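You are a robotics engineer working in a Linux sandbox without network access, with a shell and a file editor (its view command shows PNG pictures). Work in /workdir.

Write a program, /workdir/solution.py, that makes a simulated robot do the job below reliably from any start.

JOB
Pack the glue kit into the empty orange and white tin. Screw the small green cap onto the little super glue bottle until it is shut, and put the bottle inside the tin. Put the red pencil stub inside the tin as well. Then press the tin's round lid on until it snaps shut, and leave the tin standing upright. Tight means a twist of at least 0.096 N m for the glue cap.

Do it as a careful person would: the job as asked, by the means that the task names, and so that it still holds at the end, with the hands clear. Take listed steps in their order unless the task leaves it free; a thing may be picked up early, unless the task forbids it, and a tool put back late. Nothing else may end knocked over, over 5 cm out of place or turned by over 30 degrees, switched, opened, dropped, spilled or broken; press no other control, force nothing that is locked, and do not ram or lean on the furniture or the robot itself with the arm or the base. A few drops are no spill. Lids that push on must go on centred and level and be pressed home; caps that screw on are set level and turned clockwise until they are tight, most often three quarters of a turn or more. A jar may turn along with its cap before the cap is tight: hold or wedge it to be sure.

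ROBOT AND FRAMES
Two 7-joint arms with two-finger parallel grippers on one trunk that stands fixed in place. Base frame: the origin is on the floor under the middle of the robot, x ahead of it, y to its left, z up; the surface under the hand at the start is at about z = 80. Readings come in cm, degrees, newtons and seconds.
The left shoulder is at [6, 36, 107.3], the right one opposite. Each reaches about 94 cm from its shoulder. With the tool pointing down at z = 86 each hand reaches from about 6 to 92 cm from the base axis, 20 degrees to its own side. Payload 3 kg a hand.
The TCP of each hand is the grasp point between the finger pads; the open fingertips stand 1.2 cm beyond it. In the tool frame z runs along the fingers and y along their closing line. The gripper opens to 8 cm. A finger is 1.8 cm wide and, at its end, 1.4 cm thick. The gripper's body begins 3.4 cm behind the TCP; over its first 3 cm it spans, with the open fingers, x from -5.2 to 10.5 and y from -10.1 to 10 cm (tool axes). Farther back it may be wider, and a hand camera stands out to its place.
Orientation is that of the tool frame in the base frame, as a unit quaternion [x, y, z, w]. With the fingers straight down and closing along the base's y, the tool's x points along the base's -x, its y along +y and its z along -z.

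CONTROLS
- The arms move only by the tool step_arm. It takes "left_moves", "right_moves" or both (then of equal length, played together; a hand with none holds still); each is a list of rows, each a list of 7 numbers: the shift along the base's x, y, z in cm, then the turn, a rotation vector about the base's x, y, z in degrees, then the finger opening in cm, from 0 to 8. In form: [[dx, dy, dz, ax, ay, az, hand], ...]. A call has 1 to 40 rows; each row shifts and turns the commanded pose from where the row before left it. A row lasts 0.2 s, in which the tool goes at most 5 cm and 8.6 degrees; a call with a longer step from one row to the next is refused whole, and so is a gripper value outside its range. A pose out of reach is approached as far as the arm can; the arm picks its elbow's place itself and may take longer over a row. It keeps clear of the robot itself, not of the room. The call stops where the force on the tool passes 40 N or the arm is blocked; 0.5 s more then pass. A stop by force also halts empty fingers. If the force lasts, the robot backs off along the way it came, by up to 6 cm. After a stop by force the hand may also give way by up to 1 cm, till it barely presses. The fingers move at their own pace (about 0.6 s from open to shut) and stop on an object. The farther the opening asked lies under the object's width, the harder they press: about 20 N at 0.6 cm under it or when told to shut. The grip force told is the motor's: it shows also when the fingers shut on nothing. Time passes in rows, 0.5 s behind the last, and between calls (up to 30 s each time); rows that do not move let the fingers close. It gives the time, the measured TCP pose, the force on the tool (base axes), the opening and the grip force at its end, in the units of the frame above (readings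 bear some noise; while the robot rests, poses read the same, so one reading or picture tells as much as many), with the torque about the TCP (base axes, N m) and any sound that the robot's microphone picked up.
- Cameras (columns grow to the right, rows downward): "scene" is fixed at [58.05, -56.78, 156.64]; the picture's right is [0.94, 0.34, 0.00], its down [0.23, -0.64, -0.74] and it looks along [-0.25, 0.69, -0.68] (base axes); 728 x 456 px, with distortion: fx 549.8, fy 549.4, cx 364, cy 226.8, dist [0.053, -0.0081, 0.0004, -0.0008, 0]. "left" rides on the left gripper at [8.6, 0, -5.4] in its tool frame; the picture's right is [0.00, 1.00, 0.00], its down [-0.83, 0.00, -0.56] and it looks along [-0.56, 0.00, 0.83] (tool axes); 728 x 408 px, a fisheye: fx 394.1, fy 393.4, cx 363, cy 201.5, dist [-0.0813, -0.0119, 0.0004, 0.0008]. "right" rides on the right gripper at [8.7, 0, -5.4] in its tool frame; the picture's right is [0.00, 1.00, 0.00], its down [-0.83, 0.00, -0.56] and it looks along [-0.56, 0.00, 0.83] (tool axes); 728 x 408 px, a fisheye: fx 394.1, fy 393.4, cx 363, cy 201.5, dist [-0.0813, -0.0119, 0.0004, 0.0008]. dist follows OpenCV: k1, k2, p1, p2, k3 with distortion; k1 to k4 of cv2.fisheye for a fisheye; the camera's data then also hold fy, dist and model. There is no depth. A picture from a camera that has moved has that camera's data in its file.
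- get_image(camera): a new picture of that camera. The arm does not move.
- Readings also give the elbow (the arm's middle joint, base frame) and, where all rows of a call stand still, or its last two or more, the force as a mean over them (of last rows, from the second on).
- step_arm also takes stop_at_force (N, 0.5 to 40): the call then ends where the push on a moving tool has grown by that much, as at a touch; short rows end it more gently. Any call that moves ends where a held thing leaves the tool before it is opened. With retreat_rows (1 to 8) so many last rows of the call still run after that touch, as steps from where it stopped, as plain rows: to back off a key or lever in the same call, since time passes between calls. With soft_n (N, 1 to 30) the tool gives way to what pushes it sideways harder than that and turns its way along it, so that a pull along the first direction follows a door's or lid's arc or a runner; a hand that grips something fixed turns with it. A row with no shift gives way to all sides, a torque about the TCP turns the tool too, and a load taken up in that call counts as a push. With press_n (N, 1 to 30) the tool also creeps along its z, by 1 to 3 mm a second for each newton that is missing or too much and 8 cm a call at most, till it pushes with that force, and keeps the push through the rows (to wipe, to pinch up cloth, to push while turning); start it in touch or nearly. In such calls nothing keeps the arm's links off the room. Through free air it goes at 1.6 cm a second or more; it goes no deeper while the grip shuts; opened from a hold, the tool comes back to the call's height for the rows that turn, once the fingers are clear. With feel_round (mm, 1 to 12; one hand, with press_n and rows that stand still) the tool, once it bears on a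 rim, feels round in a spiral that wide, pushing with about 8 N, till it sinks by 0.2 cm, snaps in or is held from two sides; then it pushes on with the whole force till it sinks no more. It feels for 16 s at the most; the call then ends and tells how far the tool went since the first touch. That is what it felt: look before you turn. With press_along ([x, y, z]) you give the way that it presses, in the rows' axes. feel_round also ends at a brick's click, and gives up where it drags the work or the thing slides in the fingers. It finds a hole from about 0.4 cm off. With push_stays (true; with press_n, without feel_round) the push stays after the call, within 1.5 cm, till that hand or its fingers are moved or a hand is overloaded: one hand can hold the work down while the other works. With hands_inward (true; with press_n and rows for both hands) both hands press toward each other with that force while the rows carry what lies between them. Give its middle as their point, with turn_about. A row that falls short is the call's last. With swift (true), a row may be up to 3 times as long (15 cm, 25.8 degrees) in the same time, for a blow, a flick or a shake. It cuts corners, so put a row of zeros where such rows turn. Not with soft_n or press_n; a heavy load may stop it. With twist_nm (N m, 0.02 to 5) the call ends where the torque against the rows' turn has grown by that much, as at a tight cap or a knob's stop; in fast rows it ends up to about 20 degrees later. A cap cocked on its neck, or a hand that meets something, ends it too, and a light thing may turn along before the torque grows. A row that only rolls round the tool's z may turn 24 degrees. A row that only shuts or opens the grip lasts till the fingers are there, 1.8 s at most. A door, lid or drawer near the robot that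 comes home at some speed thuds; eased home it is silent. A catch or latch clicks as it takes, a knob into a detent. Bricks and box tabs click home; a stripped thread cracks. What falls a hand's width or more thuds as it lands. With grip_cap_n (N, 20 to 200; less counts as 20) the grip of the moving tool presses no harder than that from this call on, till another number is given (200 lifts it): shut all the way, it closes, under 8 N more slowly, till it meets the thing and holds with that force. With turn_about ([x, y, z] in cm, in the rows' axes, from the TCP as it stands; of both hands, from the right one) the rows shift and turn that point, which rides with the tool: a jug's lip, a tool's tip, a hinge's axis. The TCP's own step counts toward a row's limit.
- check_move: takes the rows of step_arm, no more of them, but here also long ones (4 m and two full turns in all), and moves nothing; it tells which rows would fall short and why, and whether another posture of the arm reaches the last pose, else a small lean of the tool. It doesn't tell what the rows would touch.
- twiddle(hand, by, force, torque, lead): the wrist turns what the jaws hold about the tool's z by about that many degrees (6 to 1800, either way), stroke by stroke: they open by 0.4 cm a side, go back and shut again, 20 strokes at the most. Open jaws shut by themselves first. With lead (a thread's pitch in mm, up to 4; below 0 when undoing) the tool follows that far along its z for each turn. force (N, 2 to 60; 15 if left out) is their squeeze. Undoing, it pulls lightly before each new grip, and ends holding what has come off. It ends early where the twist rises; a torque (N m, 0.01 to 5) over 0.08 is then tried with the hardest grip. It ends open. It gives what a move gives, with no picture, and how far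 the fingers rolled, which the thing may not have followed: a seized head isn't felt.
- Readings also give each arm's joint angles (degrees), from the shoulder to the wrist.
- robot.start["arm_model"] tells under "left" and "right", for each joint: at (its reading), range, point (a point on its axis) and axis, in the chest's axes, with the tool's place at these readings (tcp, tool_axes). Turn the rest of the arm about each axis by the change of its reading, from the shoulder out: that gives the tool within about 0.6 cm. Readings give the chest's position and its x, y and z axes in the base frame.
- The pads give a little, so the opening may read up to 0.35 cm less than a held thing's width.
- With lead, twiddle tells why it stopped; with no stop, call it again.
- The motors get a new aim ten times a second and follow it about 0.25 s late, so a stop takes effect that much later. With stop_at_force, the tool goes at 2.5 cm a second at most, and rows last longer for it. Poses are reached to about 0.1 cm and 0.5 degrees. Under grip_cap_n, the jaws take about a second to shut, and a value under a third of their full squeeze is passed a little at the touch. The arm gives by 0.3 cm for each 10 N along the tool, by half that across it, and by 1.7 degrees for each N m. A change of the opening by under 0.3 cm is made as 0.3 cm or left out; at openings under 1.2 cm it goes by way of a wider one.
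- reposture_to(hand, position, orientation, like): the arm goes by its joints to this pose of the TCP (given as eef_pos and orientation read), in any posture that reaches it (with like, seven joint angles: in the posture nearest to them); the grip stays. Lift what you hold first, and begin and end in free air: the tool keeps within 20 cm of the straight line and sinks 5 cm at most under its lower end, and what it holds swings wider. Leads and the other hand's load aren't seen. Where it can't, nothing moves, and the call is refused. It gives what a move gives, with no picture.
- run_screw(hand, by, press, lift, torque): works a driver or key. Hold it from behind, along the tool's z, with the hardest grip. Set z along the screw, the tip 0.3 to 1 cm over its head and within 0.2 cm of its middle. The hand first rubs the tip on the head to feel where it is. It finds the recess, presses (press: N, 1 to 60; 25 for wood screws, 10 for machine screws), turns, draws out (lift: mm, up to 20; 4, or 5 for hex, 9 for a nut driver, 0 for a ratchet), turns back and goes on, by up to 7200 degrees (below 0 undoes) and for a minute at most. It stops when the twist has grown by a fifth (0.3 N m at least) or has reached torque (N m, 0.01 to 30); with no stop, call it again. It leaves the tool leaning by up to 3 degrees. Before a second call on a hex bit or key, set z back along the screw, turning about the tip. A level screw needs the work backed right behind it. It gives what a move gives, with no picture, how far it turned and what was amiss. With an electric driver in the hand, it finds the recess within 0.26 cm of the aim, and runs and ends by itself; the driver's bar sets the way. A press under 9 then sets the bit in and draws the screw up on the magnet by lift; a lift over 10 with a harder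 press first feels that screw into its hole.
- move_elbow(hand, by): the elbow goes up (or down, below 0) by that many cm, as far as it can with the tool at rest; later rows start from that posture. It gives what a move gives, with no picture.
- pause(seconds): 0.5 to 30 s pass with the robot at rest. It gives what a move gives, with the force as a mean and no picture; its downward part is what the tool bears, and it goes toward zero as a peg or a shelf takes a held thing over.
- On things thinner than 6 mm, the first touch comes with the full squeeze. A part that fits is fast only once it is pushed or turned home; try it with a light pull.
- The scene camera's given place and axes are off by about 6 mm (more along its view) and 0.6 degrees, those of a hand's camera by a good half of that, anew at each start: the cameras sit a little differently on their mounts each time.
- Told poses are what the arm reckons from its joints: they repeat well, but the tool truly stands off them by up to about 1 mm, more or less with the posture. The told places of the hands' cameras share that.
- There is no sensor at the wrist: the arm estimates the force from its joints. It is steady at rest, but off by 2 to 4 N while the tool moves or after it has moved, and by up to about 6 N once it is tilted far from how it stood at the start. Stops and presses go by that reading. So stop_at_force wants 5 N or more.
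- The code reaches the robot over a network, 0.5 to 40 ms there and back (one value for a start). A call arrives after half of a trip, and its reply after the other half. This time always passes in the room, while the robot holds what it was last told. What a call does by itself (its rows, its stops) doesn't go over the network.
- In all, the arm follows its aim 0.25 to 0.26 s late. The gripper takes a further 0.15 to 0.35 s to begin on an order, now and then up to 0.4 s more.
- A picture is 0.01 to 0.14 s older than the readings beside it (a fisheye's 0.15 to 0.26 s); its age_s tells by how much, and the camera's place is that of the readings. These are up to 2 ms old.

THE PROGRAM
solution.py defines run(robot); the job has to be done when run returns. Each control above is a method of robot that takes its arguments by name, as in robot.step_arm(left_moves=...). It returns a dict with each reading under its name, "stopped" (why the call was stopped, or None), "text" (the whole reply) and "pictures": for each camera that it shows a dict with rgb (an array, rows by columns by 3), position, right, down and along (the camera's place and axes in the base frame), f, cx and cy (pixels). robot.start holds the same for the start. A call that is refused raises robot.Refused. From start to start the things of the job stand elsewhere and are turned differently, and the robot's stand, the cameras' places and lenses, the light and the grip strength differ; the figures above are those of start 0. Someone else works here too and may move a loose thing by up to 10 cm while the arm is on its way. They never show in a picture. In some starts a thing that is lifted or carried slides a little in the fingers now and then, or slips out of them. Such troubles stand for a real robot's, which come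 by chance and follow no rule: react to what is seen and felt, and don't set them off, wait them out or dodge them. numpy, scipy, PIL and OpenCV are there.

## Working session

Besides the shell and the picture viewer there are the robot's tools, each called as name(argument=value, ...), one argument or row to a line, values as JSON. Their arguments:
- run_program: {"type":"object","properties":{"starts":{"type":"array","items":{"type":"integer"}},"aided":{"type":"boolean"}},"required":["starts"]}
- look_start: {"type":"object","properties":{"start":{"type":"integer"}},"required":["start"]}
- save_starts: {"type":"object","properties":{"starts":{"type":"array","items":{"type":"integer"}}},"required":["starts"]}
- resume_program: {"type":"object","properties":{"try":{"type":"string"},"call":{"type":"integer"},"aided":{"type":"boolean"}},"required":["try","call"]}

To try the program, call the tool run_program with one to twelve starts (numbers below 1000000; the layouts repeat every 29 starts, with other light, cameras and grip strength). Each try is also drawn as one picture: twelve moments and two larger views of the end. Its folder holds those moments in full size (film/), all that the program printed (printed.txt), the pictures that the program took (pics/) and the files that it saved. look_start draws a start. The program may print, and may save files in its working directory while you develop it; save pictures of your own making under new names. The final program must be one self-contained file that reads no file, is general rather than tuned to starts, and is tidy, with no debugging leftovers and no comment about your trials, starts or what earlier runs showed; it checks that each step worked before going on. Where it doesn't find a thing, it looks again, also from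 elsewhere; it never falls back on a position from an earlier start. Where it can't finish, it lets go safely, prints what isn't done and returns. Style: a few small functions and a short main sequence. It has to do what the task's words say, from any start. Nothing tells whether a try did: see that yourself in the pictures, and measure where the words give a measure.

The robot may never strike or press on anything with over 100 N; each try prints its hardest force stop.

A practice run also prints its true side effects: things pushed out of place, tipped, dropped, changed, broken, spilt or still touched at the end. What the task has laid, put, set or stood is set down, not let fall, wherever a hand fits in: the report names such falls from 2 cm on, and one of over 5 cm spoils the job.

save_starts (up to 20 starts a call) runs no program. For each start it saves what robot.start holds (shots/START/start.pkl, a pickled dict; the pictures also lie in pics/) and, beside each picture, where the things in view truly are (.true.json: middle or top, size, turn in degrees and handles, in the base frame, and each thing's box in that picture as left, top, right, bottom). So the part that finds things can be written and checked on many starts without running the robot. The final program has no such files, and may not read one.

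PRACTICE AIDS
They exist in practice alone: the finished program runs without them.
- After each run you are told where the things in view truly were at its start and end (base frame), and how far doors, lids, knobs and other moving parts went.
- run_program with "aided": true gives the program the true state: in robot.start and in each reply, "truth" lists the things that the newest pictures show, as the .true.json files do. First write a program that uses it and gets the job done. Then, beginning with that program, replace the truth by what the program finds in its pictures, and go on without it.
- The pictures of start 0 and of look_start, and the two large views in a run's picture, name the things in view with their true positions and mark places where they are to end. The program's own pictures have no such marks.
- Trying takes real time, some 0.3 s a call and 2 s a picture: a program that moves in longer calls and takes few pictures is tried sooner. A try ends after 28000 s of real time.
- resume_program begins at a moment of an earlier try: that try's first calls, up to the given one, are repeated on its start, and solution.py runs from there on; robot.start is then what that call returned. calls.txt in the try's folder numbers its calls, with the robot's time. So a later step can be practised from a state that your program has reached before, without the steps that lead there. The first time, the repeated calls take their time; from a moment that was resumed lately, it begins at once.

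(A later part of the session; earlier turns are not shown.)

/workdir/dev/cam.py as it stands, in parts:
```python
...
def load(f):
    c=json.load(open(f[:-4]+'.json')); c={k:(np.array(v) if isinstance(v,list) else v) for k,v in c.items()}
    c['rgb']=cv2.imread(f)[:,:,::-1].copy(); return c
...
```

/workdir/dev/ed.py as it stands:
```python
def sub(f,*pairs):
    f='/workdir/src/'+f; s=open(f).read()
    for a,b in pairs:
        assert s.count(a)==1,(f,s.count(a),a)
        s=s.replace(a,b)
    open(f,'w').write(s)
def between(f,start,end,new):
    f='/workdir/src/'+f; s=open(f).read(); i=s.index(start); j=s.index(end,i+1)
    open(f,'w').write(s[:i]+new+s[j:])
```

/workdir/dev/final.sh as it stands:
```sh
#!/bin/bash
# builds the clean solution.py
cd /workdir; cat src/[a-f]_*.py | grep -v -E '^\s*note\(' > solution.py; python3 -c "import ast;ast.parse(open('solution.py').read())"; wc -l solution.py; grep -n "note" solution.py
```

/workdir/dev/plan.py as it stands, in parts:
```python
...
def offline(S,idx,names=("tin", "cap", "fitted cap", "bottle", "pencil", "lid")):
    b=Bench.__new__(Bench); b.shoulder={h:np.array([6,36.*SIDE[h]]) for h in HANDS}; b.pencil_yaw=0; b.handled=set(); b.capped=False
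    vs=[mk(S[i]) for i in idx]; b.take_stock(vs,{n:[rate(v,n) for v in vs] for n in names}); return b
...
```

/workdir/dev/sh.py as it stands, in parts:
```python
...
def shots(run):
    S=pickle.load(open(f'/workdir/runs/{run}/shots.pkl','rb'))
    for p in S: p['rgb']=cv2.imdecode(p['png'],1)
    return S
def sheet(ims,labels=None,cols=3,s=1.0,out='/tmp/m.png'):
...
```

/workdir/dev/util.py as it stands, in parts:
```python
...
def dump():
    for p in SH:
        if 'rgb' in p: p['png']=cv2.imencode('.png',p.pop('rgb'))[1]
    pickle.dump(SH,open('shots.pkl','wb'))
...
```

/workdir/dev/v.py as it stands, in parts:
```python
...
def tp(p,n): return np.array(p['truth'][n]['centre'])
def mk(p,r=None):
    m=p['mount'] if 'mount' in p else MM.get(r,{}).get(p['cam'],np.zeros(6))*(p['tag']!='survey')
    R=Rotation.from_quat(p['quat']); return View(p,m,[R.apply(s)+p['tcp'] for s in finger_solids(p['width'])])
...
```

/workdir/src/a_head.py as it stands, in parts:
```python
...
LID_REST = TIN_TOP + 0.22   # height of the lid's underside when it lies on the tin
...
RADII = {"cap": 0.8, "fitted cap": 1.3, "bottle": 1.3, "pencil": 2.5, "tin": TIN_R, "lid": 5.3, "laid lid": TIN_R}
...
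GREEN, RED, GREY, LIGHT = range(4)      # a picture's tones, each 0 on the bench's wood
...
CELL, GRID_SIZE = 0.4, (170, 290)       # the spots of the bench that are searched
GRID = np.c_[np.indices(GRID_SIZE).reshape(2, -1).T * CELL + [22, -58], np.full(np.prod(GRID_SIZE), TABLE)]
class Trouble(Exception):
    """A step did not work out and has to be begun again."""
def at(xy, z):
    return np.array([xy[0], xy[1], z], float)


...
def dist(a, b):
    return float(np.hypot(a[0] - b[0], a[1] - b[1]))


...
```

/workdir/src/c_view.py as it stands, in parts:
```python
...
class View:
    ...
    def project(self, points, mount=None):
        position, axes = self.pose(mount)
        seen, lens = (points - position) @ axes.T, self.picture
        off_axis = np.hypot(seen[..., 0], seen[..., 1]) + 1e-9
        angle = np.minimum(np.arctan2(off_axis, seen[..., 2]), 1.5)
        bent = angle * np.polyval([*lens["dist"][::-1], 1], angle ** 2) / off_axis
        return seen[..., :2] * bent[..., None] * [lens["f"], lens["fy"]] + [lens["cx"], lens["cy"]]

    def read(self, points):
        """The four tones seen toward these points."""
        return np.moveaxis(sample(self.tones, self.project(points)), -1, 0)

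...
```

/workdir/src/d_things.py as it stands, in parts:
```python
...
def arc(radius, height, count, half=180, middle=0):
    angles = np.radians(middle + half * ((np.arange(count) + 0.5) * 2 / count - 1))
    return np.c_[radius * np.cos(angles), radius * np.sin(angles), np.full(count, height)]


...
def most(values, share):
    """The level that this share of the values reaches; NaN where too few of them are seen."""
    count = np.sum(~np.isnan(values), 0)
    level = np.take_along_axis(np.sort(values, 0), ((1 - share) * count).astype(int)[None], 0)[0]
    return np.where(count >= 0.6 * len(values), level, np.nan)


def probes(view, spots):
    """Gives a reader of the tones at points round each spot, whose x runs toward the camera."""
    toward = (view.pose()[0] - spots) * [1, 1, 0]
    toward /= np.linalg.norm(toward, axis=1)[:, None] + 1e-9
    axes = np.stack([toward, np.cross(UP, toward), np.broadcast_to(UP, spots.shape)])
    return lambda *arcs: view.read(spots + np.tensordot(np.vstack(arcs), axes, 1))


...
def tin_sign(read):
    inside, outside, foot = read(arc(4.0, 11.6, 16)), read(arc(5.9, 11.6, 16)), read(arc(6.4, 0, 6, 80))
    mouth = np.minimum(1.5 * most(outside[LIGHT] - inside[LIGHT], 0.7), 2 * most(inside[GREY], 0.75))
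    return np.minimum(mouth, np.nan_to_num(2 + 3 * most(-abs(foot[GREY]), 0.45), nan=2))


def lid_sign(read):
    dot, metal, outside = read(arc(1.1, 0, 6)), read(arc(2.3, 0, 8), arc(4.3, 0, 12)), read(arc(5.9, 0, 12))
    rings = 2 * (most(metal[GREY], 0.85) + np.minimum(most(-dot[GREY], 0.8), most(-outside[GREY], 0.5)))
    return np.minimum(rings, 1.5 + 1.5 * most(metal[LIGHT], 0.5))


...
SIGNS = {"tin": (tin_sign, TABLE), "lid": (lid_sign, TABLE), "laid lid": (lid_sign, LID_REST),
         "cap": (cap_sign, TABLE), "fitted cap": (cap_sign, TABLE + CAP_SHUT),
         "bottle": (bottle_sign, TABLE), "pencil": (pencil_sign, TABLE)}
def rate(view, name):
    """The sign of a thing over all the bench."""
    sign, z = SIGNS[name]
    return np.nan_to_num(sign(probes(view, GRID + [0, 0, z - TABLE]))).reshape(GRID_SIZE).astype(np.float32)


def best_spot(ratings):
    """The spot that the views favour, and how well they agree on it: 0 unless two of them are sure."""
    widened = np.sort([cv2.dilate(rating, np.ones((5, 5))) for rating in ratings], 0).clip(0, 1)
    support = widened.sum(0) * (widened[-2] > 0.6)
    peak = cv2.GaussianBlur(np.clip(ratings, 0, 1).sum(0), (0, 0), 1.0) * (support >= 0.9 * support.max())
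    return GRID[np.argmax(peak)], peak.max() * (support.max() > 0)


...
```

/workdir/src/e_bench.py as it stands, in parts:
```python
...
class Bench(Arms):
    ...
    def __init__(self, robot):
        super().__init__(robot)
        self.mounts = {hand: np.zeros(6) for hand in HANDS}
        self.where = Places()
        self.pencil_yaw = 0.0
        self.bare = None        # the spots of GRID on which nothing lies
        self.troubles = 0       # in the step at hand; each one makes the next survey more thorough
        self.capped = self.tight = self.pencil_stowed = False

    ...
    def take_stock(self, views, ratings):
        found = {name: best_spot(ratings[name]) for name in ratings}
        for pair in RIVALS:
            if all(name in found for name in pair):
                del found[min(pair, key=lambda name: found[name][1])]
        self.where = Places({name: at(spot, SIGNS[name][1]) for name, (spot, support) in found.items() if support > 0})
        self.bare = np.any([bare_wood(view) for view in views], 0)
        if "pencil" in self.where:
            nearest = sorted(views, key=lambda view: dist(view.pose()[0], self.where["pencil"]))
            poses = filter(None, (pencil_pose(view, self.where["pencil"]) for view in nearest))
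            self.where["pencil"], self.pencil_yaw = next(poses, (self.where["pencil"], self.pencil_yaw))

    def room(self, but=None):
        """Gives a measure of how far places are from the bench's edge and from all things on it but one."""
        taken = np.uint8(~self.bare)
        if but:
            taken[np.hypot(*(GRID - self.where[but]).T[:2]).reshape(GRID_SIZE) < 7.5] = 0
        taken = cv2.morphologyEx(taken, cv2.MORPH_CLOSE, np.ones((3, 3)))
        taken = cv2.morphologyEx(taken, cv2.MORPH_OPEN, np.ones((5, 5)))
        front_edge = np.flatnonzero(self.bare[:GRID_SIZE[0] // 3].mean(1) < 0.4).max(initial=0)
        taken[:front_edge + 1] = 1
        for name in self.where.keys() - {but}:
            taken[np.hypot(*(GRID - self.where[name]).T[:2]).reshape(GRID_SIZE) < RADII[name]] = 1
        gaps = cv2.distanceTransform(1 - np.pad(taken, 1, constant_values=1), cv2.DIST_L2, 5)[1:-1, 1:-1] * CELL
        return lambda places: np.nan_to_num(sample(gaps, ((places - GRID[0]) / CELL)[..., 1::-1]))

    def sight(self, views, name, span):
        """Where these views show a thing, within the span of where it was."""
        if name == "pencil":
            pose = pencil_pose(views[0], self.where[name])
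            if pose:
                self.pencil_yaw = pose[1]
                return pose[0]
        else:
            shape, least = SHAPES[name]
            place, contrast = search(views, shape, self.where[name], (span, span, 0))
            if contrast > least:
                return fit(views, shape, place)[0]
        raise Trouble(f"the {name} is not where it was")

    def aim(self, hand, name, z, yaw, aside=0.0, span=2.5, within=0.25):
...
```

View /workdir/runs/040_start35/film.png

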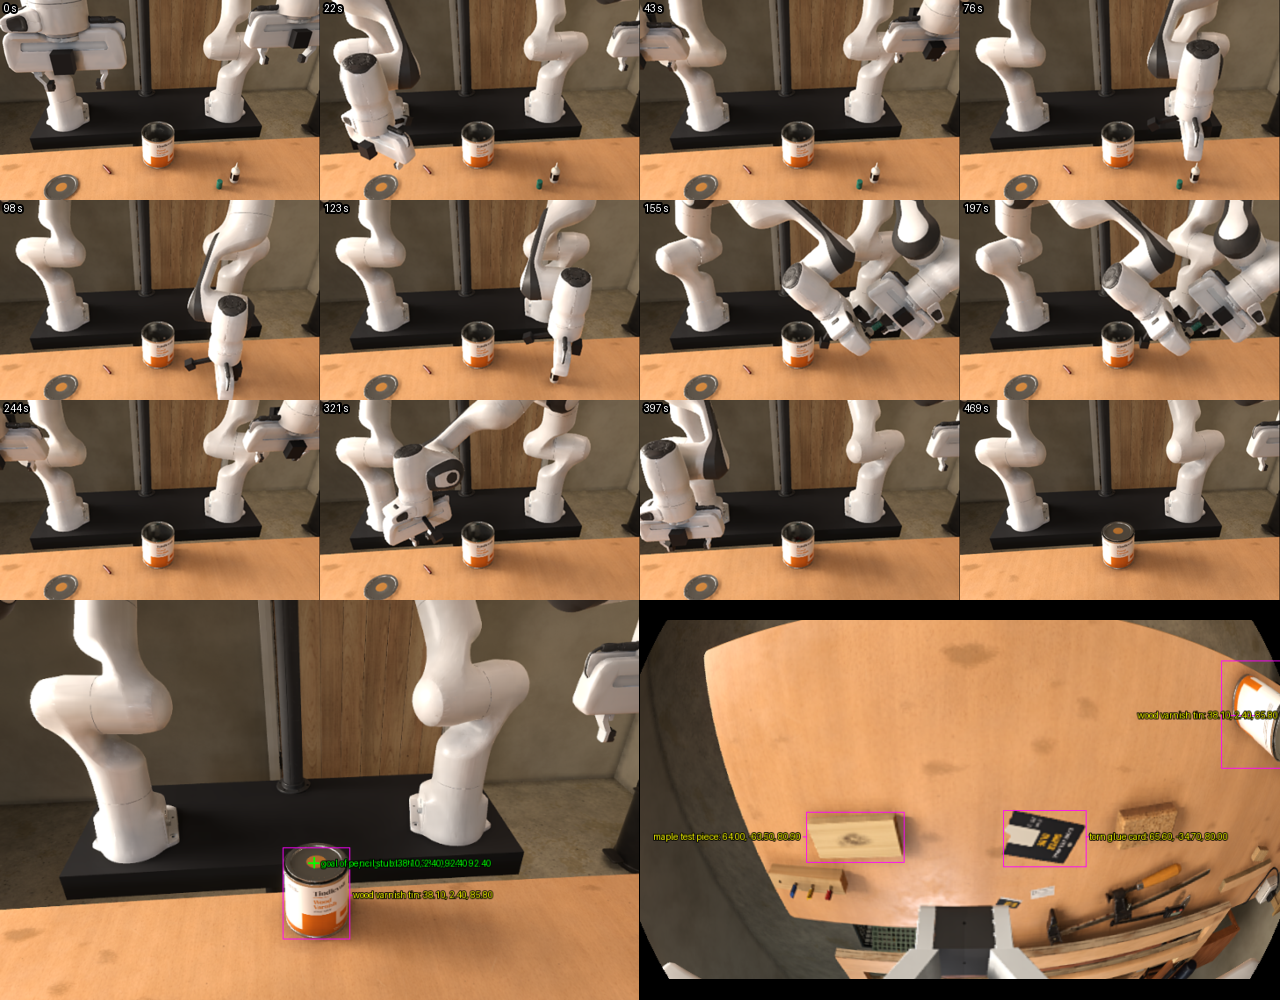

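```bash
cd /workdir && grep -E "survey|TROUBLE" runs/040_start116/log.txt runs/040_start117/log.txt runs/040_start35/log.txt | cut -c1-220; cat dev/plan.py dev/sh.py dev/v.py; grep -h survey runs/03[5-9]_start*/log.txt runs/040*/log.txt | grep -E "\] ([3-9]|[1-9][0-9])\.[0-9]" | cut -c1-200 | head -30
```

```text
runs/040_start116/log.txt:15 survey 6 call 15 lid [48, -18] 0.6
runs/040_start116/log.txt:51 survey 15 call 41 tin [38, -2] 0.5; cap [52, 30] 0.6; bottle [58, 43] 0.9; pencil [47, 17] 1.2; lid [48, -18] 0.4
runs/040_start116/log.txt:263 survey 42 call 202 tin [29, 21] 32.9; pencil [48, 17] 0.5; lid [48, -18] 0.0
runs/040_start116/log.txt:273 TROUBLE the tin is not where it was
runs/040_start116/log.txt:302 survey 51 call 229 tin [60, 8] 0.5; pencil [48, 17] 0.6; lid [48, -18] 0.0
runs/040_start116/log.txt:360 survey 62 call 275 tin [28, 26] 35.5; lid [48, -18] 0.0
runs/040_start116/log.txt:371 TROUBLE the tin is not where it was
runs/040_start116/log.txt:404 survey 71 call 302 tin [60, 8] 0.5; lid [48, -18] 0.0
runs/040_start117/log.txt:14 survey 6 call 15 lid [47, -23] 0.8
runs/040_start117/log.txt:50 survey 15 call 41 tin [56, 13] 0.4; cap [52, 25] 0.4; bottle [40, 16] 0.8; pencil [32, -7] 0.6; lid [48, -23] 0.4
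runs/040_start117/log.txt:236 survey 39 call 179 tin [57, 13] 0.2; pencil [32, -7] 0.6; lid [48, -23] 0.2
runs/040_start117/log.txt:253 TROUBLE the pencil is not where it was
runs/040_start117/log.txt:282 survey 49 call 212 tin [57, 13] 0.2; pencil [38, -11] 0.6; lid [48, -23] 0.2
runs/040_start117/log.txt:344 survey 59 call 255 tin [57, 13] 0.2; lid [48, -23] 0.2
runs/040_start35/log.txt:16 survey 6 call 15 lid [48, -28] 0.6
runs/040_start35/log.txt:53 survey 15 call 41 tin [38, 2] 0.1; cap [52, 20] 0.4; bottle [50, 25] 0.2; pencil [43, -15] 0.6; lid [48, -28] 0.4
runs/040_start35/log.txt:251 survey 37 call 191 tin [38, 2] 0.4; pencil [43, -15] 0.6; lid [48, -28] 0.0
runs/040_start35/log.txt:276 TROUBLE a move ended early: stopped in row 3 (left hand): the held thing left the tool; the commanded pose is now the measured one
runs/040_start35/log.txt:307 survey 47 call 230 tin [38, 2] 0.4; pencil [43, -15] 0.5; lid [48, -28] 0.0
runs/040_start35/log.txt:369 survey 58 call 276 tin [38, 2] 0.4; lid [48, -28] 0.0
# offline check of the tin's placing over the first surveys of earlier runs
import sys,glob; sys.path.insert(0,'/workdir/dev')
from v import *
for f in ('b_arms','e_bench','f_job'): exec(open(f'/workdir/src/{f}.py').read())
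def offline(S,idx,names=("tin", "cap", "fitted cap", "bottle", "pencil", "lid")):
    b=Bench.__new__(Bench); b.shoulder={h:np.array([6,36.*SIDE[h]]) for h in HANDS}; b.pencil_yaw=0; b.handled=set(); b.capped=False
    vs=[mk(S[i]) for i in idx]; b.take_stock(vs,{n:[rate(v,n) for v in vs] for n in names}); return b
def move_tin(b,goal): print('   move to',goal[:2].round(1),end=' '); b.where['tin']=goal
if __name__=='__main__':
  for r in sys.argv[1:]:
    S=shots(r); i=[k for k,p in enumerate(S) if p['tag']=='pack_glue/survey']; b=offline(S,[k for k in i if k<i[0]+10 and k-i[0]==i.index(k)]); i=i[0]
    print(r,b.where['tin'][:2].round(),'pencil err',round(dist(b.where['pencil'],tp(S[i+3],'pencil')),1),end=' ')
    try: make_room(b,("cap","fitted cap","bottle"),("pencil","lid"))
    except Trouble as e: print(e,end=' ')
    print({n:round(float(tin_margin(b,b.where['tin'],n)),1) for n in ('cap','bottle','pencil','lid')},np.round(max(pencil_grasps(b,b.where['tin']))[1]),max(pencil_grasps(b,b.where['tin']))[2])
import pickle, cv2, numpy as np, glob, sys
def shots(run):
    S=pickle.load(open(f'/workdir/runs/{run}/shots.pkl','rb'))
    for p in S: p['rgb']=cv2.imdecode(p['png'],1)
    return S
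def sheet(ims,labels=None,cols=3,s=1.0,out='/tmp/m.png'):
    ims=[cv2.resize(i,None,fx=s,fy=s,interpolation=cv2.INTER_AREA if s<1 else cv2.INTER_CUBIC) if s!=1 else i.copy() for i in ims]
    ims=[np.dstack([i]*3) if i.ndim==2 else i for i in ims]
    w=max(i.shape[1] for i in ims);h=max(i.shape[0] for i in ims)
    M=np.zeros((h*((len(ims)+cols-1)//cols),w*cols,3),np.uint8)
    for k,i in enumerate(ims):
        i=np.ascontiguousarray(i.astype(np.uint8))
        if labels: cv2.putText(i,str(labels[k]),(3,13),0,0.45,(0,0,0),3);cv2.putText(i,str(labels[k]),(3,13),0,0.45,(255,255,0),1)
        M[k//cols*h:k//cols*h+i.shape[0],k%cols*w:k%cols*w+i.shape[1]]=i
    cv2.imwrite(out,M[:,:,::-1])
if __name__=='__main__':
    S=shots(sys.argv[1]); idx=range(len(S)) if len(sys.argv)<3 or sys.argv[2]=='all' else eval(sys.argv[2])
    sheet([S[i]['rgb'] for i in idx],[f"{i} {S[i]['tag']} {S[i]['cam']}" for i in idx],int(sys.argv[3]) if len(sys.argv)>3 else 4,float(sys.argv[4]) if len(sys.argv)>4 else 0.5)
RUNS=['015_start0','015_start1','015_start2','018_start3','018_start4']+[f'022_start{k}' for k in range(5,15)]
NEW=[f'023_start{k}' for k in (29,30,31,32,36,37,42,43)]
import sys; sys.path.insert(0,'/workdir/dev')
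from sh import *
for f in ('a_head','c_view','d_things'): exec(open(f'/workdir/src/{f}.py').read())
MM=pickle.load(open('/workdir/dev/mm2.pkl','rb'))
def tp(p,n): return np.array(p['truth'][n]['centre'])
def mk(p,r=None):
    m=p['mount'] if 'mount' in p else MM.get(r,{}).get(p['cam'],np.zeros(6))*(p['tag']!='survey')
    R=Rotation.from_quat(p['quat']); return View(p,m,[R.apply(s)+p['tcp'] for s in finger_solids(p['width'])])
def draw(v,solids,edges=(),s=3,pad=15):
    P=[v.outline(x)[1] for x in solids]; A=np.vstack(P); lo=np.maximum(A.min(0)-pad,0).astype(int); hi=(A.max(0)+pad).astype(int)
    im=cv2.resize(v.picture['rgb'][lo[1]:hi[1],lo[0]:hi[0]],None,fx=s,fy=s,interpolation=cv2.INTER_CUBIC)
    for q in A: cv2.circle(im,tuple(np.round(((q-lo+0.5)*s-0.5)*16).astype(int)),12,(0,80,255),-1,cv2.LINE_AA,4)
    for e in edges:
        for q in e: cv2.circle(im,tuple(np.round(((q-lo+0.5)*s-0.5)*16).astype(int)),12,(255,255,0),-1,cv2.LINE_AA,4)
    return im
568 survey 79 call 385 tin [30, 28] 40.0; laid lid [58, 0] 0.0
263 survey 42 call 202 tin [29, 21] 32.9; pencil [48, 17] 0.5; lid [48, -18] 0.0
360 survey 62 call 275 tin [28, 26] 35.5; lid [48, -18] 0.0
```

```bash
cd /workdir && cat > /tmp/t.py <<'E'
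import sys; sys.path.insert(0,'/workdir/dev')
from plan import *
S=shots('040_start116'); idx=list(range(36,42))
vs=[mk(S[i]) for i in idx]; R=[rate(v,'tin') for v in vs]
ims=[]
for v,r,i in zip(vs,R,idx):
    im=v.picture['rgb'].copy()
    for c,col in (([29,21],(255,0,0)),([59.2,8],(0,255,0))):
        for q in v.project(arc(4.0,11.6,16)+at(c,80)): cv2.circle(im,tuple(np.int32(q)),2,col,-1)
    ims.append(im)
    g=lambda c: r[int((c[0]-22)/CELL)-3:int((c[0]-22)/CELL)+4,int((c[1]+58)/CELL)-3:int((c[1]+58)/CELL)+4].max()
    print(i,S[i]['cam'],S[i]['tcp'].round(),round(float(g([29,21])),2),round(float(g([28,26])),2),round(float(g([59.3,8.1])),2))
sheet(ims,idx,2,0.85)
E
python3 /tmp/t.py
```

```text
36 left [ 53.  19. 121.] 0.0 0.0 0.6
37 right [ 53. -19. 121.] 0.01 0.0 0.68
38 left [ 44.  33. 119.] 0.73 0.92 0.0
39 right [ 44. -33. 119.] 0.77 0.0 0.33
40 left [ 40.  15. 113.] 0.13 0.04 0.46
41 right [ 40. -15. 113.] 0.0 0.45 0.0
```

View /tmp/m.png

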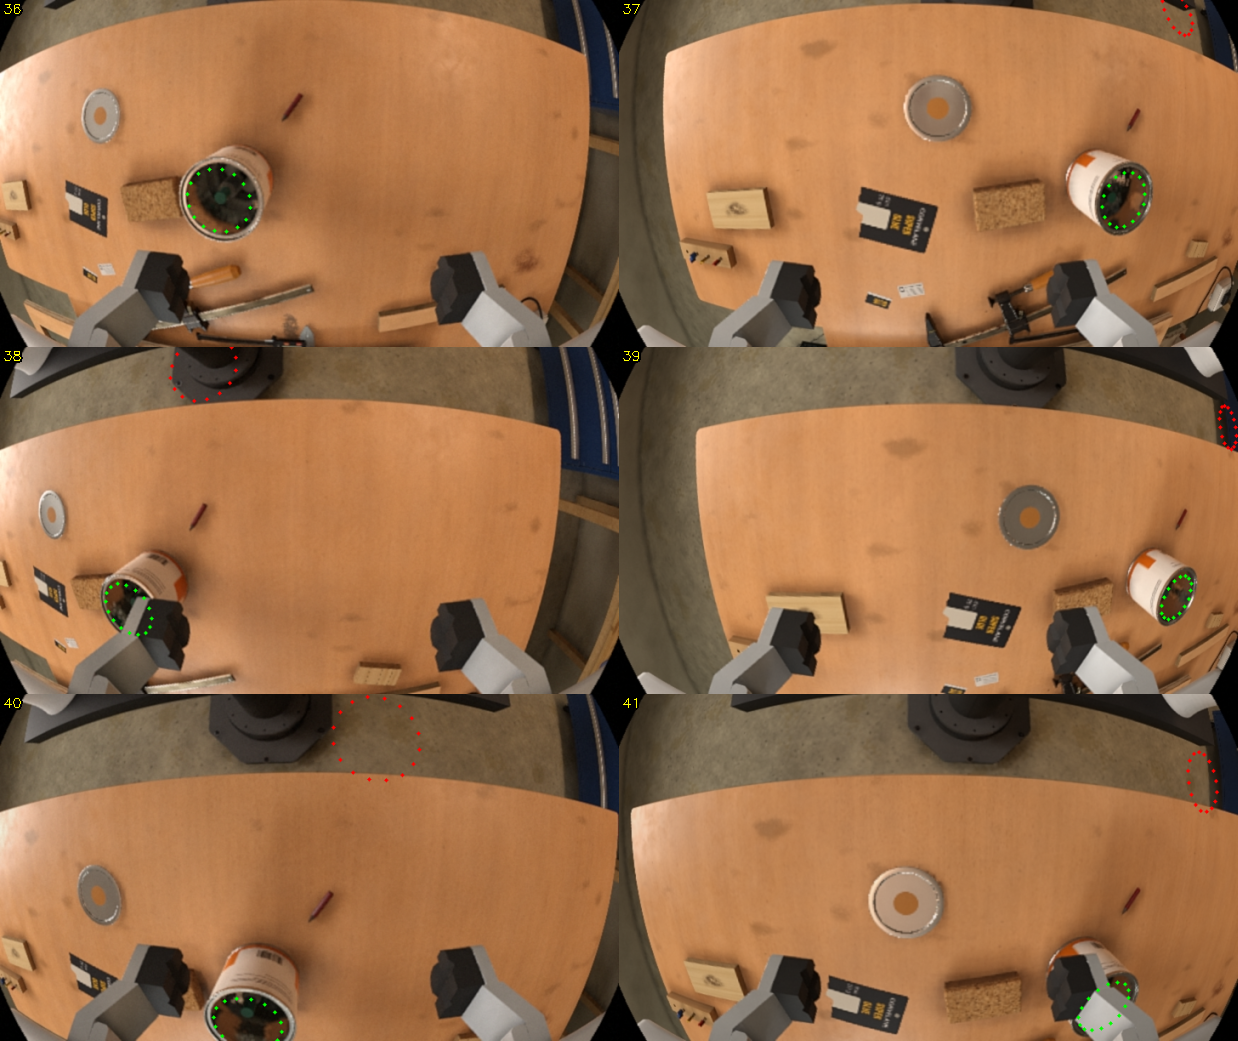

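```bash
cd /workdir && nproc && cat > dev/tinsign.py <<'E'
import sys,glob,os; sys.path.insert(0,'/workdir/dev')
from plan import *
from multiprocessing import Pool
def variants(read):
    inside, outside, foot = read(arc(4.0, 11.6, 16)), read(arc(5.9, 11.6, 16)), read(arc(6.4, 0, 6, 80))
    wall=read(arc(5.27,9.5,5,60),arc(5.27,7.0,5,60))
    step=1.5 * most(outside[LIGHT] - inside[LIGHT], 0.7)
    f=2 + 3 * most(-abs(foot[GREY]), 0.45)
    f2=np.nan_to_num(f,nan=2)
    ring=2+3*most(-abs(outside[GREY]),0.3)
    return [np.min([step,2 * most(inside[GREY], 0.75),f2],0),
            np.min([step,2 * most(inside[GREY], 0.5),f2],0),
            np.min([step,2 * most(inside[GREY], 0.35),f2],0),
            np.min([step,f2],0),
            np.min([step,2 * most(inside[GREY], 0.5),f2,ring],0),
            np.min([step,ring,f2],0),
            np.min([1.5 * most(outside[LIGHT] - inside[LIGHT], 0.6),2 * most(inside[GREY], 0.5),f2,ring],0),
            ]
def job(run):
    S=shots(run); out=[]
    starts=[k for k,p in enumerate(S) if p['tag'].endswith('/survey') and (k==0 or S[k-1]['tag']!=p['tag'] or np.linalg.norm(p['tcp']-[53,19,121])<1) and not p['tag'].startswith('ready')]
    for k in starts:
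        idx=list(range(k,k+6))
        if idx[-1]>=len(S) or any(not S[i]['tag'].endswith('/survey') for i in idx): continue
        t=S[idx[-1]]['truth']
        if not t.get('tin') or not any('tin' in S[i].get('seen',['tin']) for i in idx): continue
        if t.get('lid') and t['lid']['centre'][2]>85: continue
        c=np.array(t['tin']['centre']); near=(np.hypot(*(GRID-c).T[:2])<3).reshape(GRID_SIZE); far=(np.hypot(*(GRID-c).T[:2])>6).reshape(GRID_SIZE)
        R=np.array([[np.nan_to_num(r).reshape(GRID_SIZE).astype(np.float32) for r in variants(probes(mk(S[i]),GRID))] for i in idx])
        row=[]
        for j in range(R.shape[1]):
            w=np.sort([cv2.dilate(r,np.ones((5,5))) for r in R[:,j]],0).clip(0,1)
            sup=w.sum(0)*(w[-2]>0.6)
            row.append((w[-2][near].max(),w[-2][far].max(),sup[near].max(),sup[far].max(),dist(best_spot(list(R[:,j]))[0],c)))
        out.append((run,k,row))
    return out
if __name__=='__main__':
    runs=[os.path.basename(d) for p in ('035','037','039','040') for d in glob.glob(f'runs/{p}_start*') if os.path.exists(d+'/shots.pkl')]
    with Pool(os.cpu_count()) as P: res=sum(P.map(job,runs),[])
    pickle.dump(res,open('/tmp/tinsign.pkl','wb'))
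    A=np.array([r[2] for r in res]); print(A.shape)
    for j in range(A.shape[1]):
        a=A[:,j]; print(j,'true2nd min/5%',a[:,0].min().round(2),np.percentile(a[:,0],5).round(2),'false2nd max/95%',a[:,1].max().round(2),np.percentile(a[:,1],95).round(2),'margin min/5%',(a[:,2]-a[:,3]).min().round(2),np.percentile(a[:,2]-a[:,3],5).round(2),'err max',np.sort(a[:,4])[-4:].round(1))
E
time OMP_NUM_THREADS=1 timeout 570 python3 dev/tinsign.py
```

```text
2
(73, 7, 5)
0 true2nd min/5% 0.0 0.31 false2nd max/95% 1.0 0.9 margin min/5% -1.81 0.0 err max [32.9 35.5 35.5 46.7]
1 true2nd min/5% 0.0 0.55 false2nd max/95% 1.0 0.99 margin min/5% 0.0 0.89 err max [0.7 0.8 0.8 0.9]
2 true2nd min/5% 0.0 0.62 false2nd max/95% 1.0 1.0 margin min/5% 0.0 0.99 err max [0.8 0.9 1.  1. ]
3 true2nd min/5% 0.0 0.64 false2nd max/95% 1.0 1.0 margin min/5% 0.0 1.08 err max [0.8 0.9 1.  1. ]
4 true2nd min/5% 0.0 0.55 false2nd max/95% 1.0 0.99 margin min/5% 0.0 0.89 err max [0.8 0.8 0.9 0.9]
5 true2nd min/5% 0.0 0.64 false2nd max/95% 1.0 1.0 margin min/5% 0.0 1.08 err max [0.8 0.9 1.  1. ]
6 true2nd min/5% 0.0 0.61 false2nd max/95% 1.0 1.0 margin min/5% 0.0 0.44 err max [ 1.2  1.3 56.6 61.8]
real	1m57.998s
user	3m16.848s
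sys	0m32.365s
```

```bash
cd /workdir && python3 - <<'E'
import pickle,numpy as np
res=pickle.load(open('/tmp/tinsign.pkl','rb'))
for run,k,row in res:
    a=np.array(row)
    if a[3,2]-a[3,3]<1.6 or a[3,0]<0.75: print(run,k,a[2].round(2),a[3].round(2))
E
```

```text
039_start119 9 [0.16 0.29 0.   0.   0.45] [0.19 0.29 0.   0.   0.45]
039_start119 18 [0.   0.31 0.   0.   0.41] [0.   0.31 0.   0.   0.41]
040_start148 9 [0.16 0.29 0.   0.   0.2 ] [0.16 0.29 0.   0.   0.2 ]
040_start148 18 [0.   0.26 0.   0.   0.45] [0.   0.3  0.   0.   0.45]
```

```bash
cd /workdir && sed -i 's/2 \* most(inside\[GREY\], 0.75))/2 * most(inside[GREY], 0.35))/' src/d_things.py && grep -n "0.35))" src/d_things.py && cat > dev/margins.py <<'E'
import sys,glob,os; sys.path.insert(0,'/workdir/dev')
from plan import *
from multiprocessing import Pool
NAMES=("cap","bottle","pencil","lid","fitted cap","laid lid")
def job(run):
    S=shots(run); k=[k for k,p in enumerate(S) if p['tag']=='pack_glue/survey'][0]; idx=range(k,k+6); vs=[mk(S[i]) for i in idx]; t=S[idx[-1]]['truth']; row=[]
    for n in NAMES:
        R=[rate(v,n) for v in vs]
        c=np.array(t[n]['centre']) if t.get(n) else np.array([0,0,0.]); d=np.hypot(*(GRID-c).T[:2]).reshape(GRID_SIZE)
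        w=np.sort([cv2.dilate(r,np.ones((5,5))) for r in R],0).clip(0,1); sup=w.sum(0)*(w[-2]>0.6); near=d<3; far=d>6
        f=GRID[np.argmax(w[-2]*far)]
        row.append((w[-2][near].max(initial=0),w[-2][far].max(),sup[near].max(initial=0),sup[far].max(),f[0],f[1],c[0],c[1]))
    return run,row
if __name__=='__main__':
    runs=[os.path.basename(d) for p in sys.argv[1:] for d in glob.glob(f'runs/{p}_start*') if os.path.exists(d+'/shots.pkl')]
    with Pool(2) as P: res=P.map(job,runs)
    A=np.array([r[1] for r in res]); print(A.shape)
    np.set_printoptions(suppress=True,linewidth=200)
    for j,n in enumerate(NAMES):
        a=A[:,j]; print(n,'true2nd',np.sort(a[:,0])[:4].round(2),'false2nd',np.sort(a[:,1])[-4:].round(2),'margin',np.sort(a[:,2]-a[:,3])[:4].round(2))
        for i in np.argsort(a[:,2]-a[:,3])[:2]: print('    ',res[i][0],a[i].round(1))
E
time OMP_NUM_THREADS=1 timeout 570 python3 dev/margins.py 035 037 039 040
```

```text
52:    mouth = np.minimum(1.5 * most(outside[LIGHT] - inside[LIGHT], 0.7), 2 * most(inside[GREY], 0.35))
101:    plain = np.float32((slope < 0.025) & (abs(view.tones[..., GREY]) < 0.35))
(38, 6, 8)
cap true2nd [1. 1. 1. 1.] false2nd [0.28 0.28 0.3  0.32] margin [2.05 3.89 3.97 4.  ]
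     037_start89 [  1.    0.3   2.1   0.   68.8 -31.2  57.   20. ]
     037_start39 [  1.    0.3   3.9   0.   64.8 -28.   52.   25. ]
bottle true2nd [0.94 0.96 0.97 0.98] false2nd [0.68 0.68 0.68 0.72] margin [0.98 1.92 2.11 2.48]
     035_start13 [  1.    0.7   3.    2.   67.2 -17.6  52.3  44.3]
     037_start100 [  1.    0.7   3.9   2.   70.4 -18.8  52.3  44.3]
pencil true2nd [0.75 0.76 0.77 0.83] false2nd [0.44 0.44 0.47 0.73] margin [2.22 2.25 2.31 2.55]
     035_start7 [  1.    0.3   2.2   0.   30.   42.8  37.4 -30.7]
     037_start91 [  0.8   0.3   2.2   0.   30.4  42.8  42.2 -37.1]
lid true2nd [0.82 0.93 0.96 0.99] false2nd [0.62 0.77 0.78 0.85] margin [0.34 0.51 1.23 1.44]
     037_start89 [  1.    0.8   4.    3.6  70.4 -34.   53.  -28. ]
     037_start100 [  1.    0.9   4.    3.5  60.8 -23.6  43.  -18. ]
fitted cap true2nd [0. 0. 0. 0.] false2nd [1. 1. 1. 1.] margin [-3.97 -3.9  -3.84 -3.78]
     037_start91 [ 0.   1.   0.   4.  48.8 20.8  0.   0. ]
     035_start6 [ 0.   1.   0.   3.9 49.2 20.4  0.   0. ]
laid lid true2nd [0. 0. 0. 0.] false2nd [0.1  0.11 0.12 0.12] margin [0. 0. 0. 0.]
     035_start13 [ 0.   0.   0.   0.  51.2 36.8  0.   0. ]
     035_start12 [  0.   0.   0.   0.  22. -58.   0.   0.]
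real	2m33.742s
user	4m5.372s
sys	0m45.053s
```

```bash
cd /workdir && cat > /tmp/t.py <<'E'
import sys; sys.path.insert(0,'/workdir/dev')
from plan import *
ims=[];lab=[]
for run,c,l in (('037_start89',[70.4,-34],[53,-28]),('037_start100',[60.8,-23.6],[43,-18])):
  S=shots(run); k=[k for k,p in enumerate(S) if p['tag']=='pack_glue/survey'][0]
  for cc in (c,l):
   for i in range(k,k+6):
    v=mk(S[i]); r=rate(v,'lid'); d=np.hypot(*(GRID-at(cc,80)).T[:2]).reshape(GRID_SIZE); j=np.argmax(r*(d<2)-9*(d>=2)); s=GRID[j]
    q=v.project(s); im=v.picture['rgb'].copy()
    for p in v.project(np.vstack([arc(1.1,0,6),arc(2.3,0,8),arc(4.3,0,12),arc(5.9,0,12)])+s): cv2.circle(im,tuple(np.int32(p)),0,(0,255,0),-1)
    im=np.pad(im,((60,60),(60,60),(0,0))); x,y=np.int32(np.clip(q,0,[727,407])); ims.append(im[y:y+120,x:x+120]); lab.append(f'{r.ravel()[j]:.2f}')
sheet(ims,lab,6,1.7)
E
python3 /tmp/t.py
```

```text
(no output)
```

View /tmp/m.png

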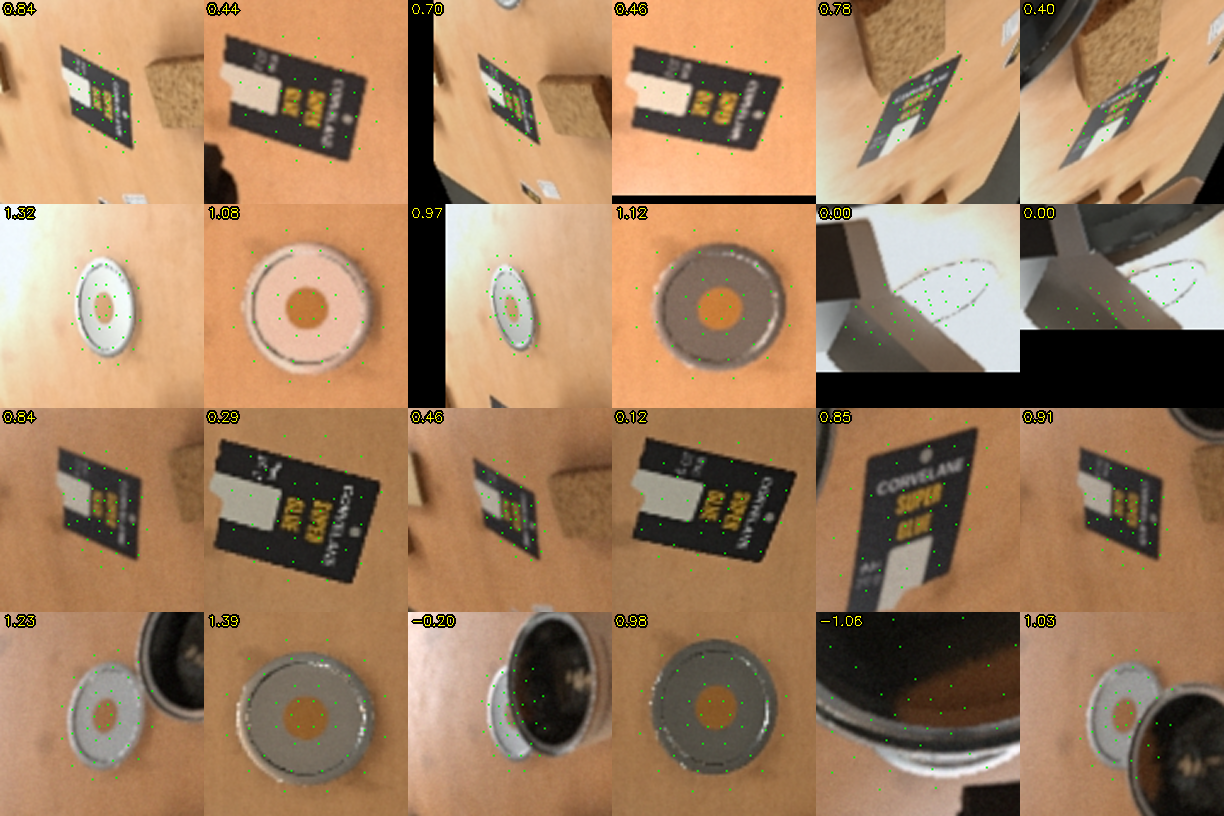

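```bash
cd /workdir && cat > dev/lidsign.py <<'E'
import sys,glob,os; sys.path.insert(0,'/workdir/dev')
from plan import *
from multiprocessing import Pool
def variants(read):
    dot, metal, outside = read(arc(1.1, 0, 6)), read(arc(2.3, 0, 8), arc(4.3, 0, 12)), read(arc(5.9, 0, 12))
    m2=read(arc(2.3, 0, 8), arc(3.6, 0, 12))
    rings = 2 * (most(metal[GREY], 0.85) + np.minimum(most(-dot[GREY], 0.8), most(-outside[GREY], 0.5)))
    old=np.minimum(rings, 1.5 + 1.5 * most(metal[LIGHT], 0.5))
    sp=lambda m,s: most(m[LIGHT],s)-most(m[LIGHT],1-s)
    return [old,np.minimum(old,2-2.5*sp(metal,0.15)),np.minimum(old,2-3*sp(m2,0.1)),np.minimum(rings,2-3*sp(m2,0.1)),np.minimum(rings,2-3*sp(metal,0.15)),np.minimum(old,2-4*sp(m2,0.15))]
def job(run):
    S=shots(run); out=[]
    starts=[k for k,p in enumerate(S) if p['tag'].endswith('/survey') and np.linalg.norm(p['tcp']-[53,19,121])<1]
    for k in starts:
        idx=list(range(k,k+6))
        if idx[-1]>=len(S) or any(not S[i]['tag'].endswith('/survey') for i in idx): continue
        t=S[idx[-1]]['truth']
        if not t.get('lid'): continue
        c=np.array(t['lid']['centre']); laid=c[2]>85
        if not laid and S[k]['tag'][:6] not in('pack_g','shut_t'): continue
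        near=(np.hypot(*(GRID-c).T[:2])<3).reshape(GRID_SIZE); far=(np.hypot(*(GRID-c).T[:2])>6).reshape(GRID_SIZE)
        R=np.array([[np.nan_to_num(r).reshape(GRID_SIZE).astype(np.float32) for r in variants(probes(mk(S[i]),GRID+[0,0,laid*(LID_REST-80)]))] for i in idx])
        row=[]
        for j in range(R.shape[1]):
            w=np.sort([cv2.dilate(r,np.ones((5,5))) for r in R[:,j]],0).clip(0,1)
            sup=w.sum(0)*(w[-2]>0.6)
            row.append((w[-2][near].max(),w[-2][far].max(),sup[near].max(),sup[far].max(),dist(best_spot(list(R[:,j]))[0],c)))
        out.append((run,k,row,laid))
    return out
if __name__=='__main__':
    runs=[os.path.basename(d) for p in ('035','037','039','040') for d in glob.glob(f'runs/{p}_start*') if os.path.exists(d+'/shots.pkl')]
    with Pool(os.cpu_count()) as P: res=sum(P.map(job,runs),[])
    for laid in (0,1):
      A=np.array([r[2] for r in res if r[3]==laid]); print(A.shape)
      for j in range(A.shape[1]):
        a=A[:,j]; print(j,'true2nd',np.sort(a[:,0])[:3].round(2),'false2nd',np.sort(a[:,1])[-3:].round(2),'margin',np.sort(a[:,2]-a[:,3])[:3].round(2),'err',np.sort(a[:,4])[-2:].round(1))
E
time OMP_NUM_THREADS=1 timeout 578 python3 dev/lidsign.py
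```

```text
(47, 6, 5)
0 true2nd [0.93 0.96 0.99] false2nd [0.65 0.67 0.68] margin [2.69 2.99 3.  ] err [0.6 0.6]
1 true2nd [0.8  0.93 0.99] false2nd [0.36 0.4  0.41] margin [4.3  4.63 4.68] err [0.6 0.6]
2 true2nd [0.8  0.93 0.99] false2nd [0.03 0.03 0.03] margin [3.6  4.63 4.68] err [0.6 0.6]
3 true2nd [0.8  0.93 1.  ] false2nd [0.03 0.03 0.03] margin [3.6  4.63 4.8 ] err [0.6 0.6]
4 true2nd [0.8  0.93 1.  ] false2nd [0.18 0.2  0.25] margin [4.04 4.63 5.  ] err [0.6 0.6]
5 true2nd [0.8  0.93 0.99] false2nd [0.05 0.06 0.13] margin [3.6  4.63 4.68] err [0.6 0.6]
(8, 6, 5)
0 true2nd [0. 0. 0.] false2nd [0.01 0.01 0.02] margin [0. 0. 0.] err [0.3 0.3]
1 true2nd [0. 0. 0.] false2nd [0.01 0.01 0.02] margin [0. 0. 0.] err [0.3 0.3]
2 true2nd [0. 0. 0.] false2nd [0.01 0.01 0.02] margin [0. 0. 0.] err [0.3 0.3]
3 true2nd [0. 0. 0.] false2nd [0.01 0.01 0.02] margin [0. 0. 0.] err [0.3 0.4]
4 true2nd [0. 0. 0.] false2nd [0.01 0.01 0.02] margin [0. 0. 0.] err [0.3 0.4]
5 true2nd [0. 0. 0.] false2nd [0.01 0.01 0.02] margin [0. 0. 0.] err [0.3 0.3]
real	2m8.241s
user	3m18.720s
sys	0m49.544s
```

```bash
cd /workdir && python3 - <<'E'
import sys; sys.path.insert(0,'dev')
from ed import *
sub('d_things.py',
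('''    return np.minimum(rings, 1.5 + 1.5 * most(metal[LIGHT], 0.5))
''','''    unevenness = most(metal[LIGHT], 0.15) - most(metal[LIGHT], 0.85)
    return np.minimum(rings, 2 - 3 * unevenness)
'''))
E
cat > /tmp/t.py <<'E'
import sys,glob,os; sys.path.insert(0,'/workdir/dev')
from plan import *
new=lid_sign
def old(read):
    dot, metal, outside = read(arc(1.1, 0, 6)), read(arc(2.3, 0, 8), arc(4.3, 0, 12)), read(arc(5.9, 0, 12))
    rings = 2 * (most(metal[GREY], 0.85) + np.minimum(most(-dot[GREY], 0.8), most(-outside[GREY], 0.5)))
    return np.minimum(rings, 1.5 + 1.5 * most(metal[LIGHT], 0.5))
np.set_printoptions(suppress=True,linewidth=200)
for d in sorted(glob.glob('runs/03[3-9]_start*')):
    if not os.path.exists(d+'/shots.pkl') or 'laid lid [' not in open(d+'/log.txt').read(): continue
    S=shots(d[5:]); I=[i for i,p in enumerate(S) if p['tag']=='shut_tin/survey' and p['truth'].get('lid') and p['truth']['lid']['centre'][2]>85][:10]
    if not I: continue
    c=tp(S[I[-1]],'lid'); spots=GRID[np.hypot(*(GRID-c).T[:2])<1.5]+[0,0,LID_REST-80]
    print(d,c[:2])
    for f in (old,new): print('   ',np.array([np.nan_to_num(f(probes(mk(S[i]),spots))).max() for i in I]).round(2))
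E
python3 /tmp/t.py
```

```text
runs/034_start66 [62.8  4.5]
    [1.04 0.68 0.   0.   1.03 0.67 0.   0.   1.01 0.66]
    [1.04 1.32 0.   0.   1.03 1.33 0.   0.   0.99 1.29]
runs/035_start7 [39.8  0.5]
    [0.6  0.88 0.8  1.11]
    [0.6  0.71 0.8  1.11]
runs/037_start41 [58.1 -0.3]
    [0.74 0.76 0.82 0.51 0.63 0.73 0.83 0.52 0.63 0.75]
    [0.74 1.39 0.82 1.45 0.63 1.41 0.83 1.36 0.63 1.36]
runs/039_start119 [69.  7.]
    [1.13 0.   0.   0.   0.   0.   0.92 0.77 1.1  0.  ]
    [1.13 0.   0.   0.   0.   0.   0.92 1.3  1.1  0.  ]
runs/039_start41 [58.3 -0.2]
    [0.62 0.75 0.86 0.49 0.   0.   0.63 1.05 0.62 0.72]
    [0.62 1.3  0.86 1.54 0.   0.   0.63 1.05 0.62 1.4 ]
```

```bash
cd /workdir && python3 - <<'E'
import sys; sys.path.insert(0,'dev')
from ed import *
sub('d_things.py',
('''def best_spot(ratings):
    """The spot that the views favour, and how well they agree on it: 0 unless two of them are sure."""
    widened = np.sort([cv2.dilate(rating, np.ones((5, 5))) for rating in ratings], 0).clip(0, 1)
    support = widened.sum(0) * (widened[-2] > 0.6)
''','''def round_about(place, radius):
    return np.hypot(*(GRID - place).T[:2]).reshape(GRID_SIZE) < radius


def best_spot(ratings, doubtful):
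    """The spot that the views favour, and how well they agree on it: 0 unless two of them are sure."""
    widened = np.sort([cv2.dilate(rating, np.ones((5, 5))) for rating in ratings], 0).clip(0, 1)
    support = widened.sum(0) * (widened[-2] > 0.6)
    for place in doubtful:
        support[round_about(place, 4)] /= 2
'''))
sub('e_bench.py',
('''        self.bare = None  ''','''        self.missed = {name: [] for name in SIGNS}      # places where a close look did not find the thing
        self.bare = None  '''),
('best_spot(ratings[name])','best_spot(ratings[name], self.missed[name])'),
('taken[np.hypot(*(GRID - self.where[but]).T[:2]).reshape(GRID_SIZE) < 7.5] = 0','taken[round_about(self.where[but], 7.5)] = 0'),
('taken[np.hypot(*(GRID - self.where[name]).T[:2]).reshape(GRID_SIZE) < RADII[name]] = 1','taken[round_about(self.where[name], RADII[name])] = 1'),
('''        raise Trouble(f"the {name} is not where it was")
''','''        self.missed[name].append(self.where[name])
        raise Trouble(f"the {name} is not where it was")
'''))
s=open('dev/plan.py').read().replace("b.pencil_yaw=0;","b.pencil_yaw=0; b.missed={n:[] for n in SIGNS};")
open('dev/plan.py','w').write(s)
E
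python3 dev/plan.py 040_start116 040_start35 040_start148 040_start71 040_start117
cat > /tmp/t.py <<'E'
import sys; sys.path.insert(0,'/workdir/dev')
from plan import *
S=shots('040_start116')
for k in (36,56):
    b=offline(S,range(k,k+6),('tin','pencil','lid')); print(b.where)
E
python3 /tmp/t.py; dev/final.sh
```

```text
040_start116 [38. -2.] pencil err 1.2    move to [59.2  8. ] {'cap': 11.2, 'bottle': 18.7, 'pencil': 3.0, 'lid': 3.0} 17.0 left
040_start35 [38.  2.] pencil err 0.6 {'cap': 10.3, 'bottle': 9.1, 'pencil': 0.9, 'lid': 4.3} 13.0 right
040_start148 [75. 17.] pencil err 0.5    move to [67.6  8. ] {'cap': 3.4, 'bottle': 5.0, 'pencil': 3.0, 'lid': 11.7} 2.0 right
040_start71 [40. -2.] pencil err 1.1    move to [46.  12.8] {'cap': 4.3, 'bottle': 15.0, 'pencil': 2.9, 'lid': 3.0} 15.0 right
040_start117 [56. 13.] pencil err 0.6 {'cap': 0.4, 'bottle': 0.3, 'pencil': 3.0, 'lid': 8.9} 21.0 left
{'tin': array([59.2,  8. , 80. ]), 'pencil': array([48.08564384, 16.53758904, 80.        ]), 'lid': array([ 48., -18.,  80.])}
{'tin': array([59.2,  8. , 80. ]), 'lid': array([ 48., -18.,  80.])}
1233 solution.py
```

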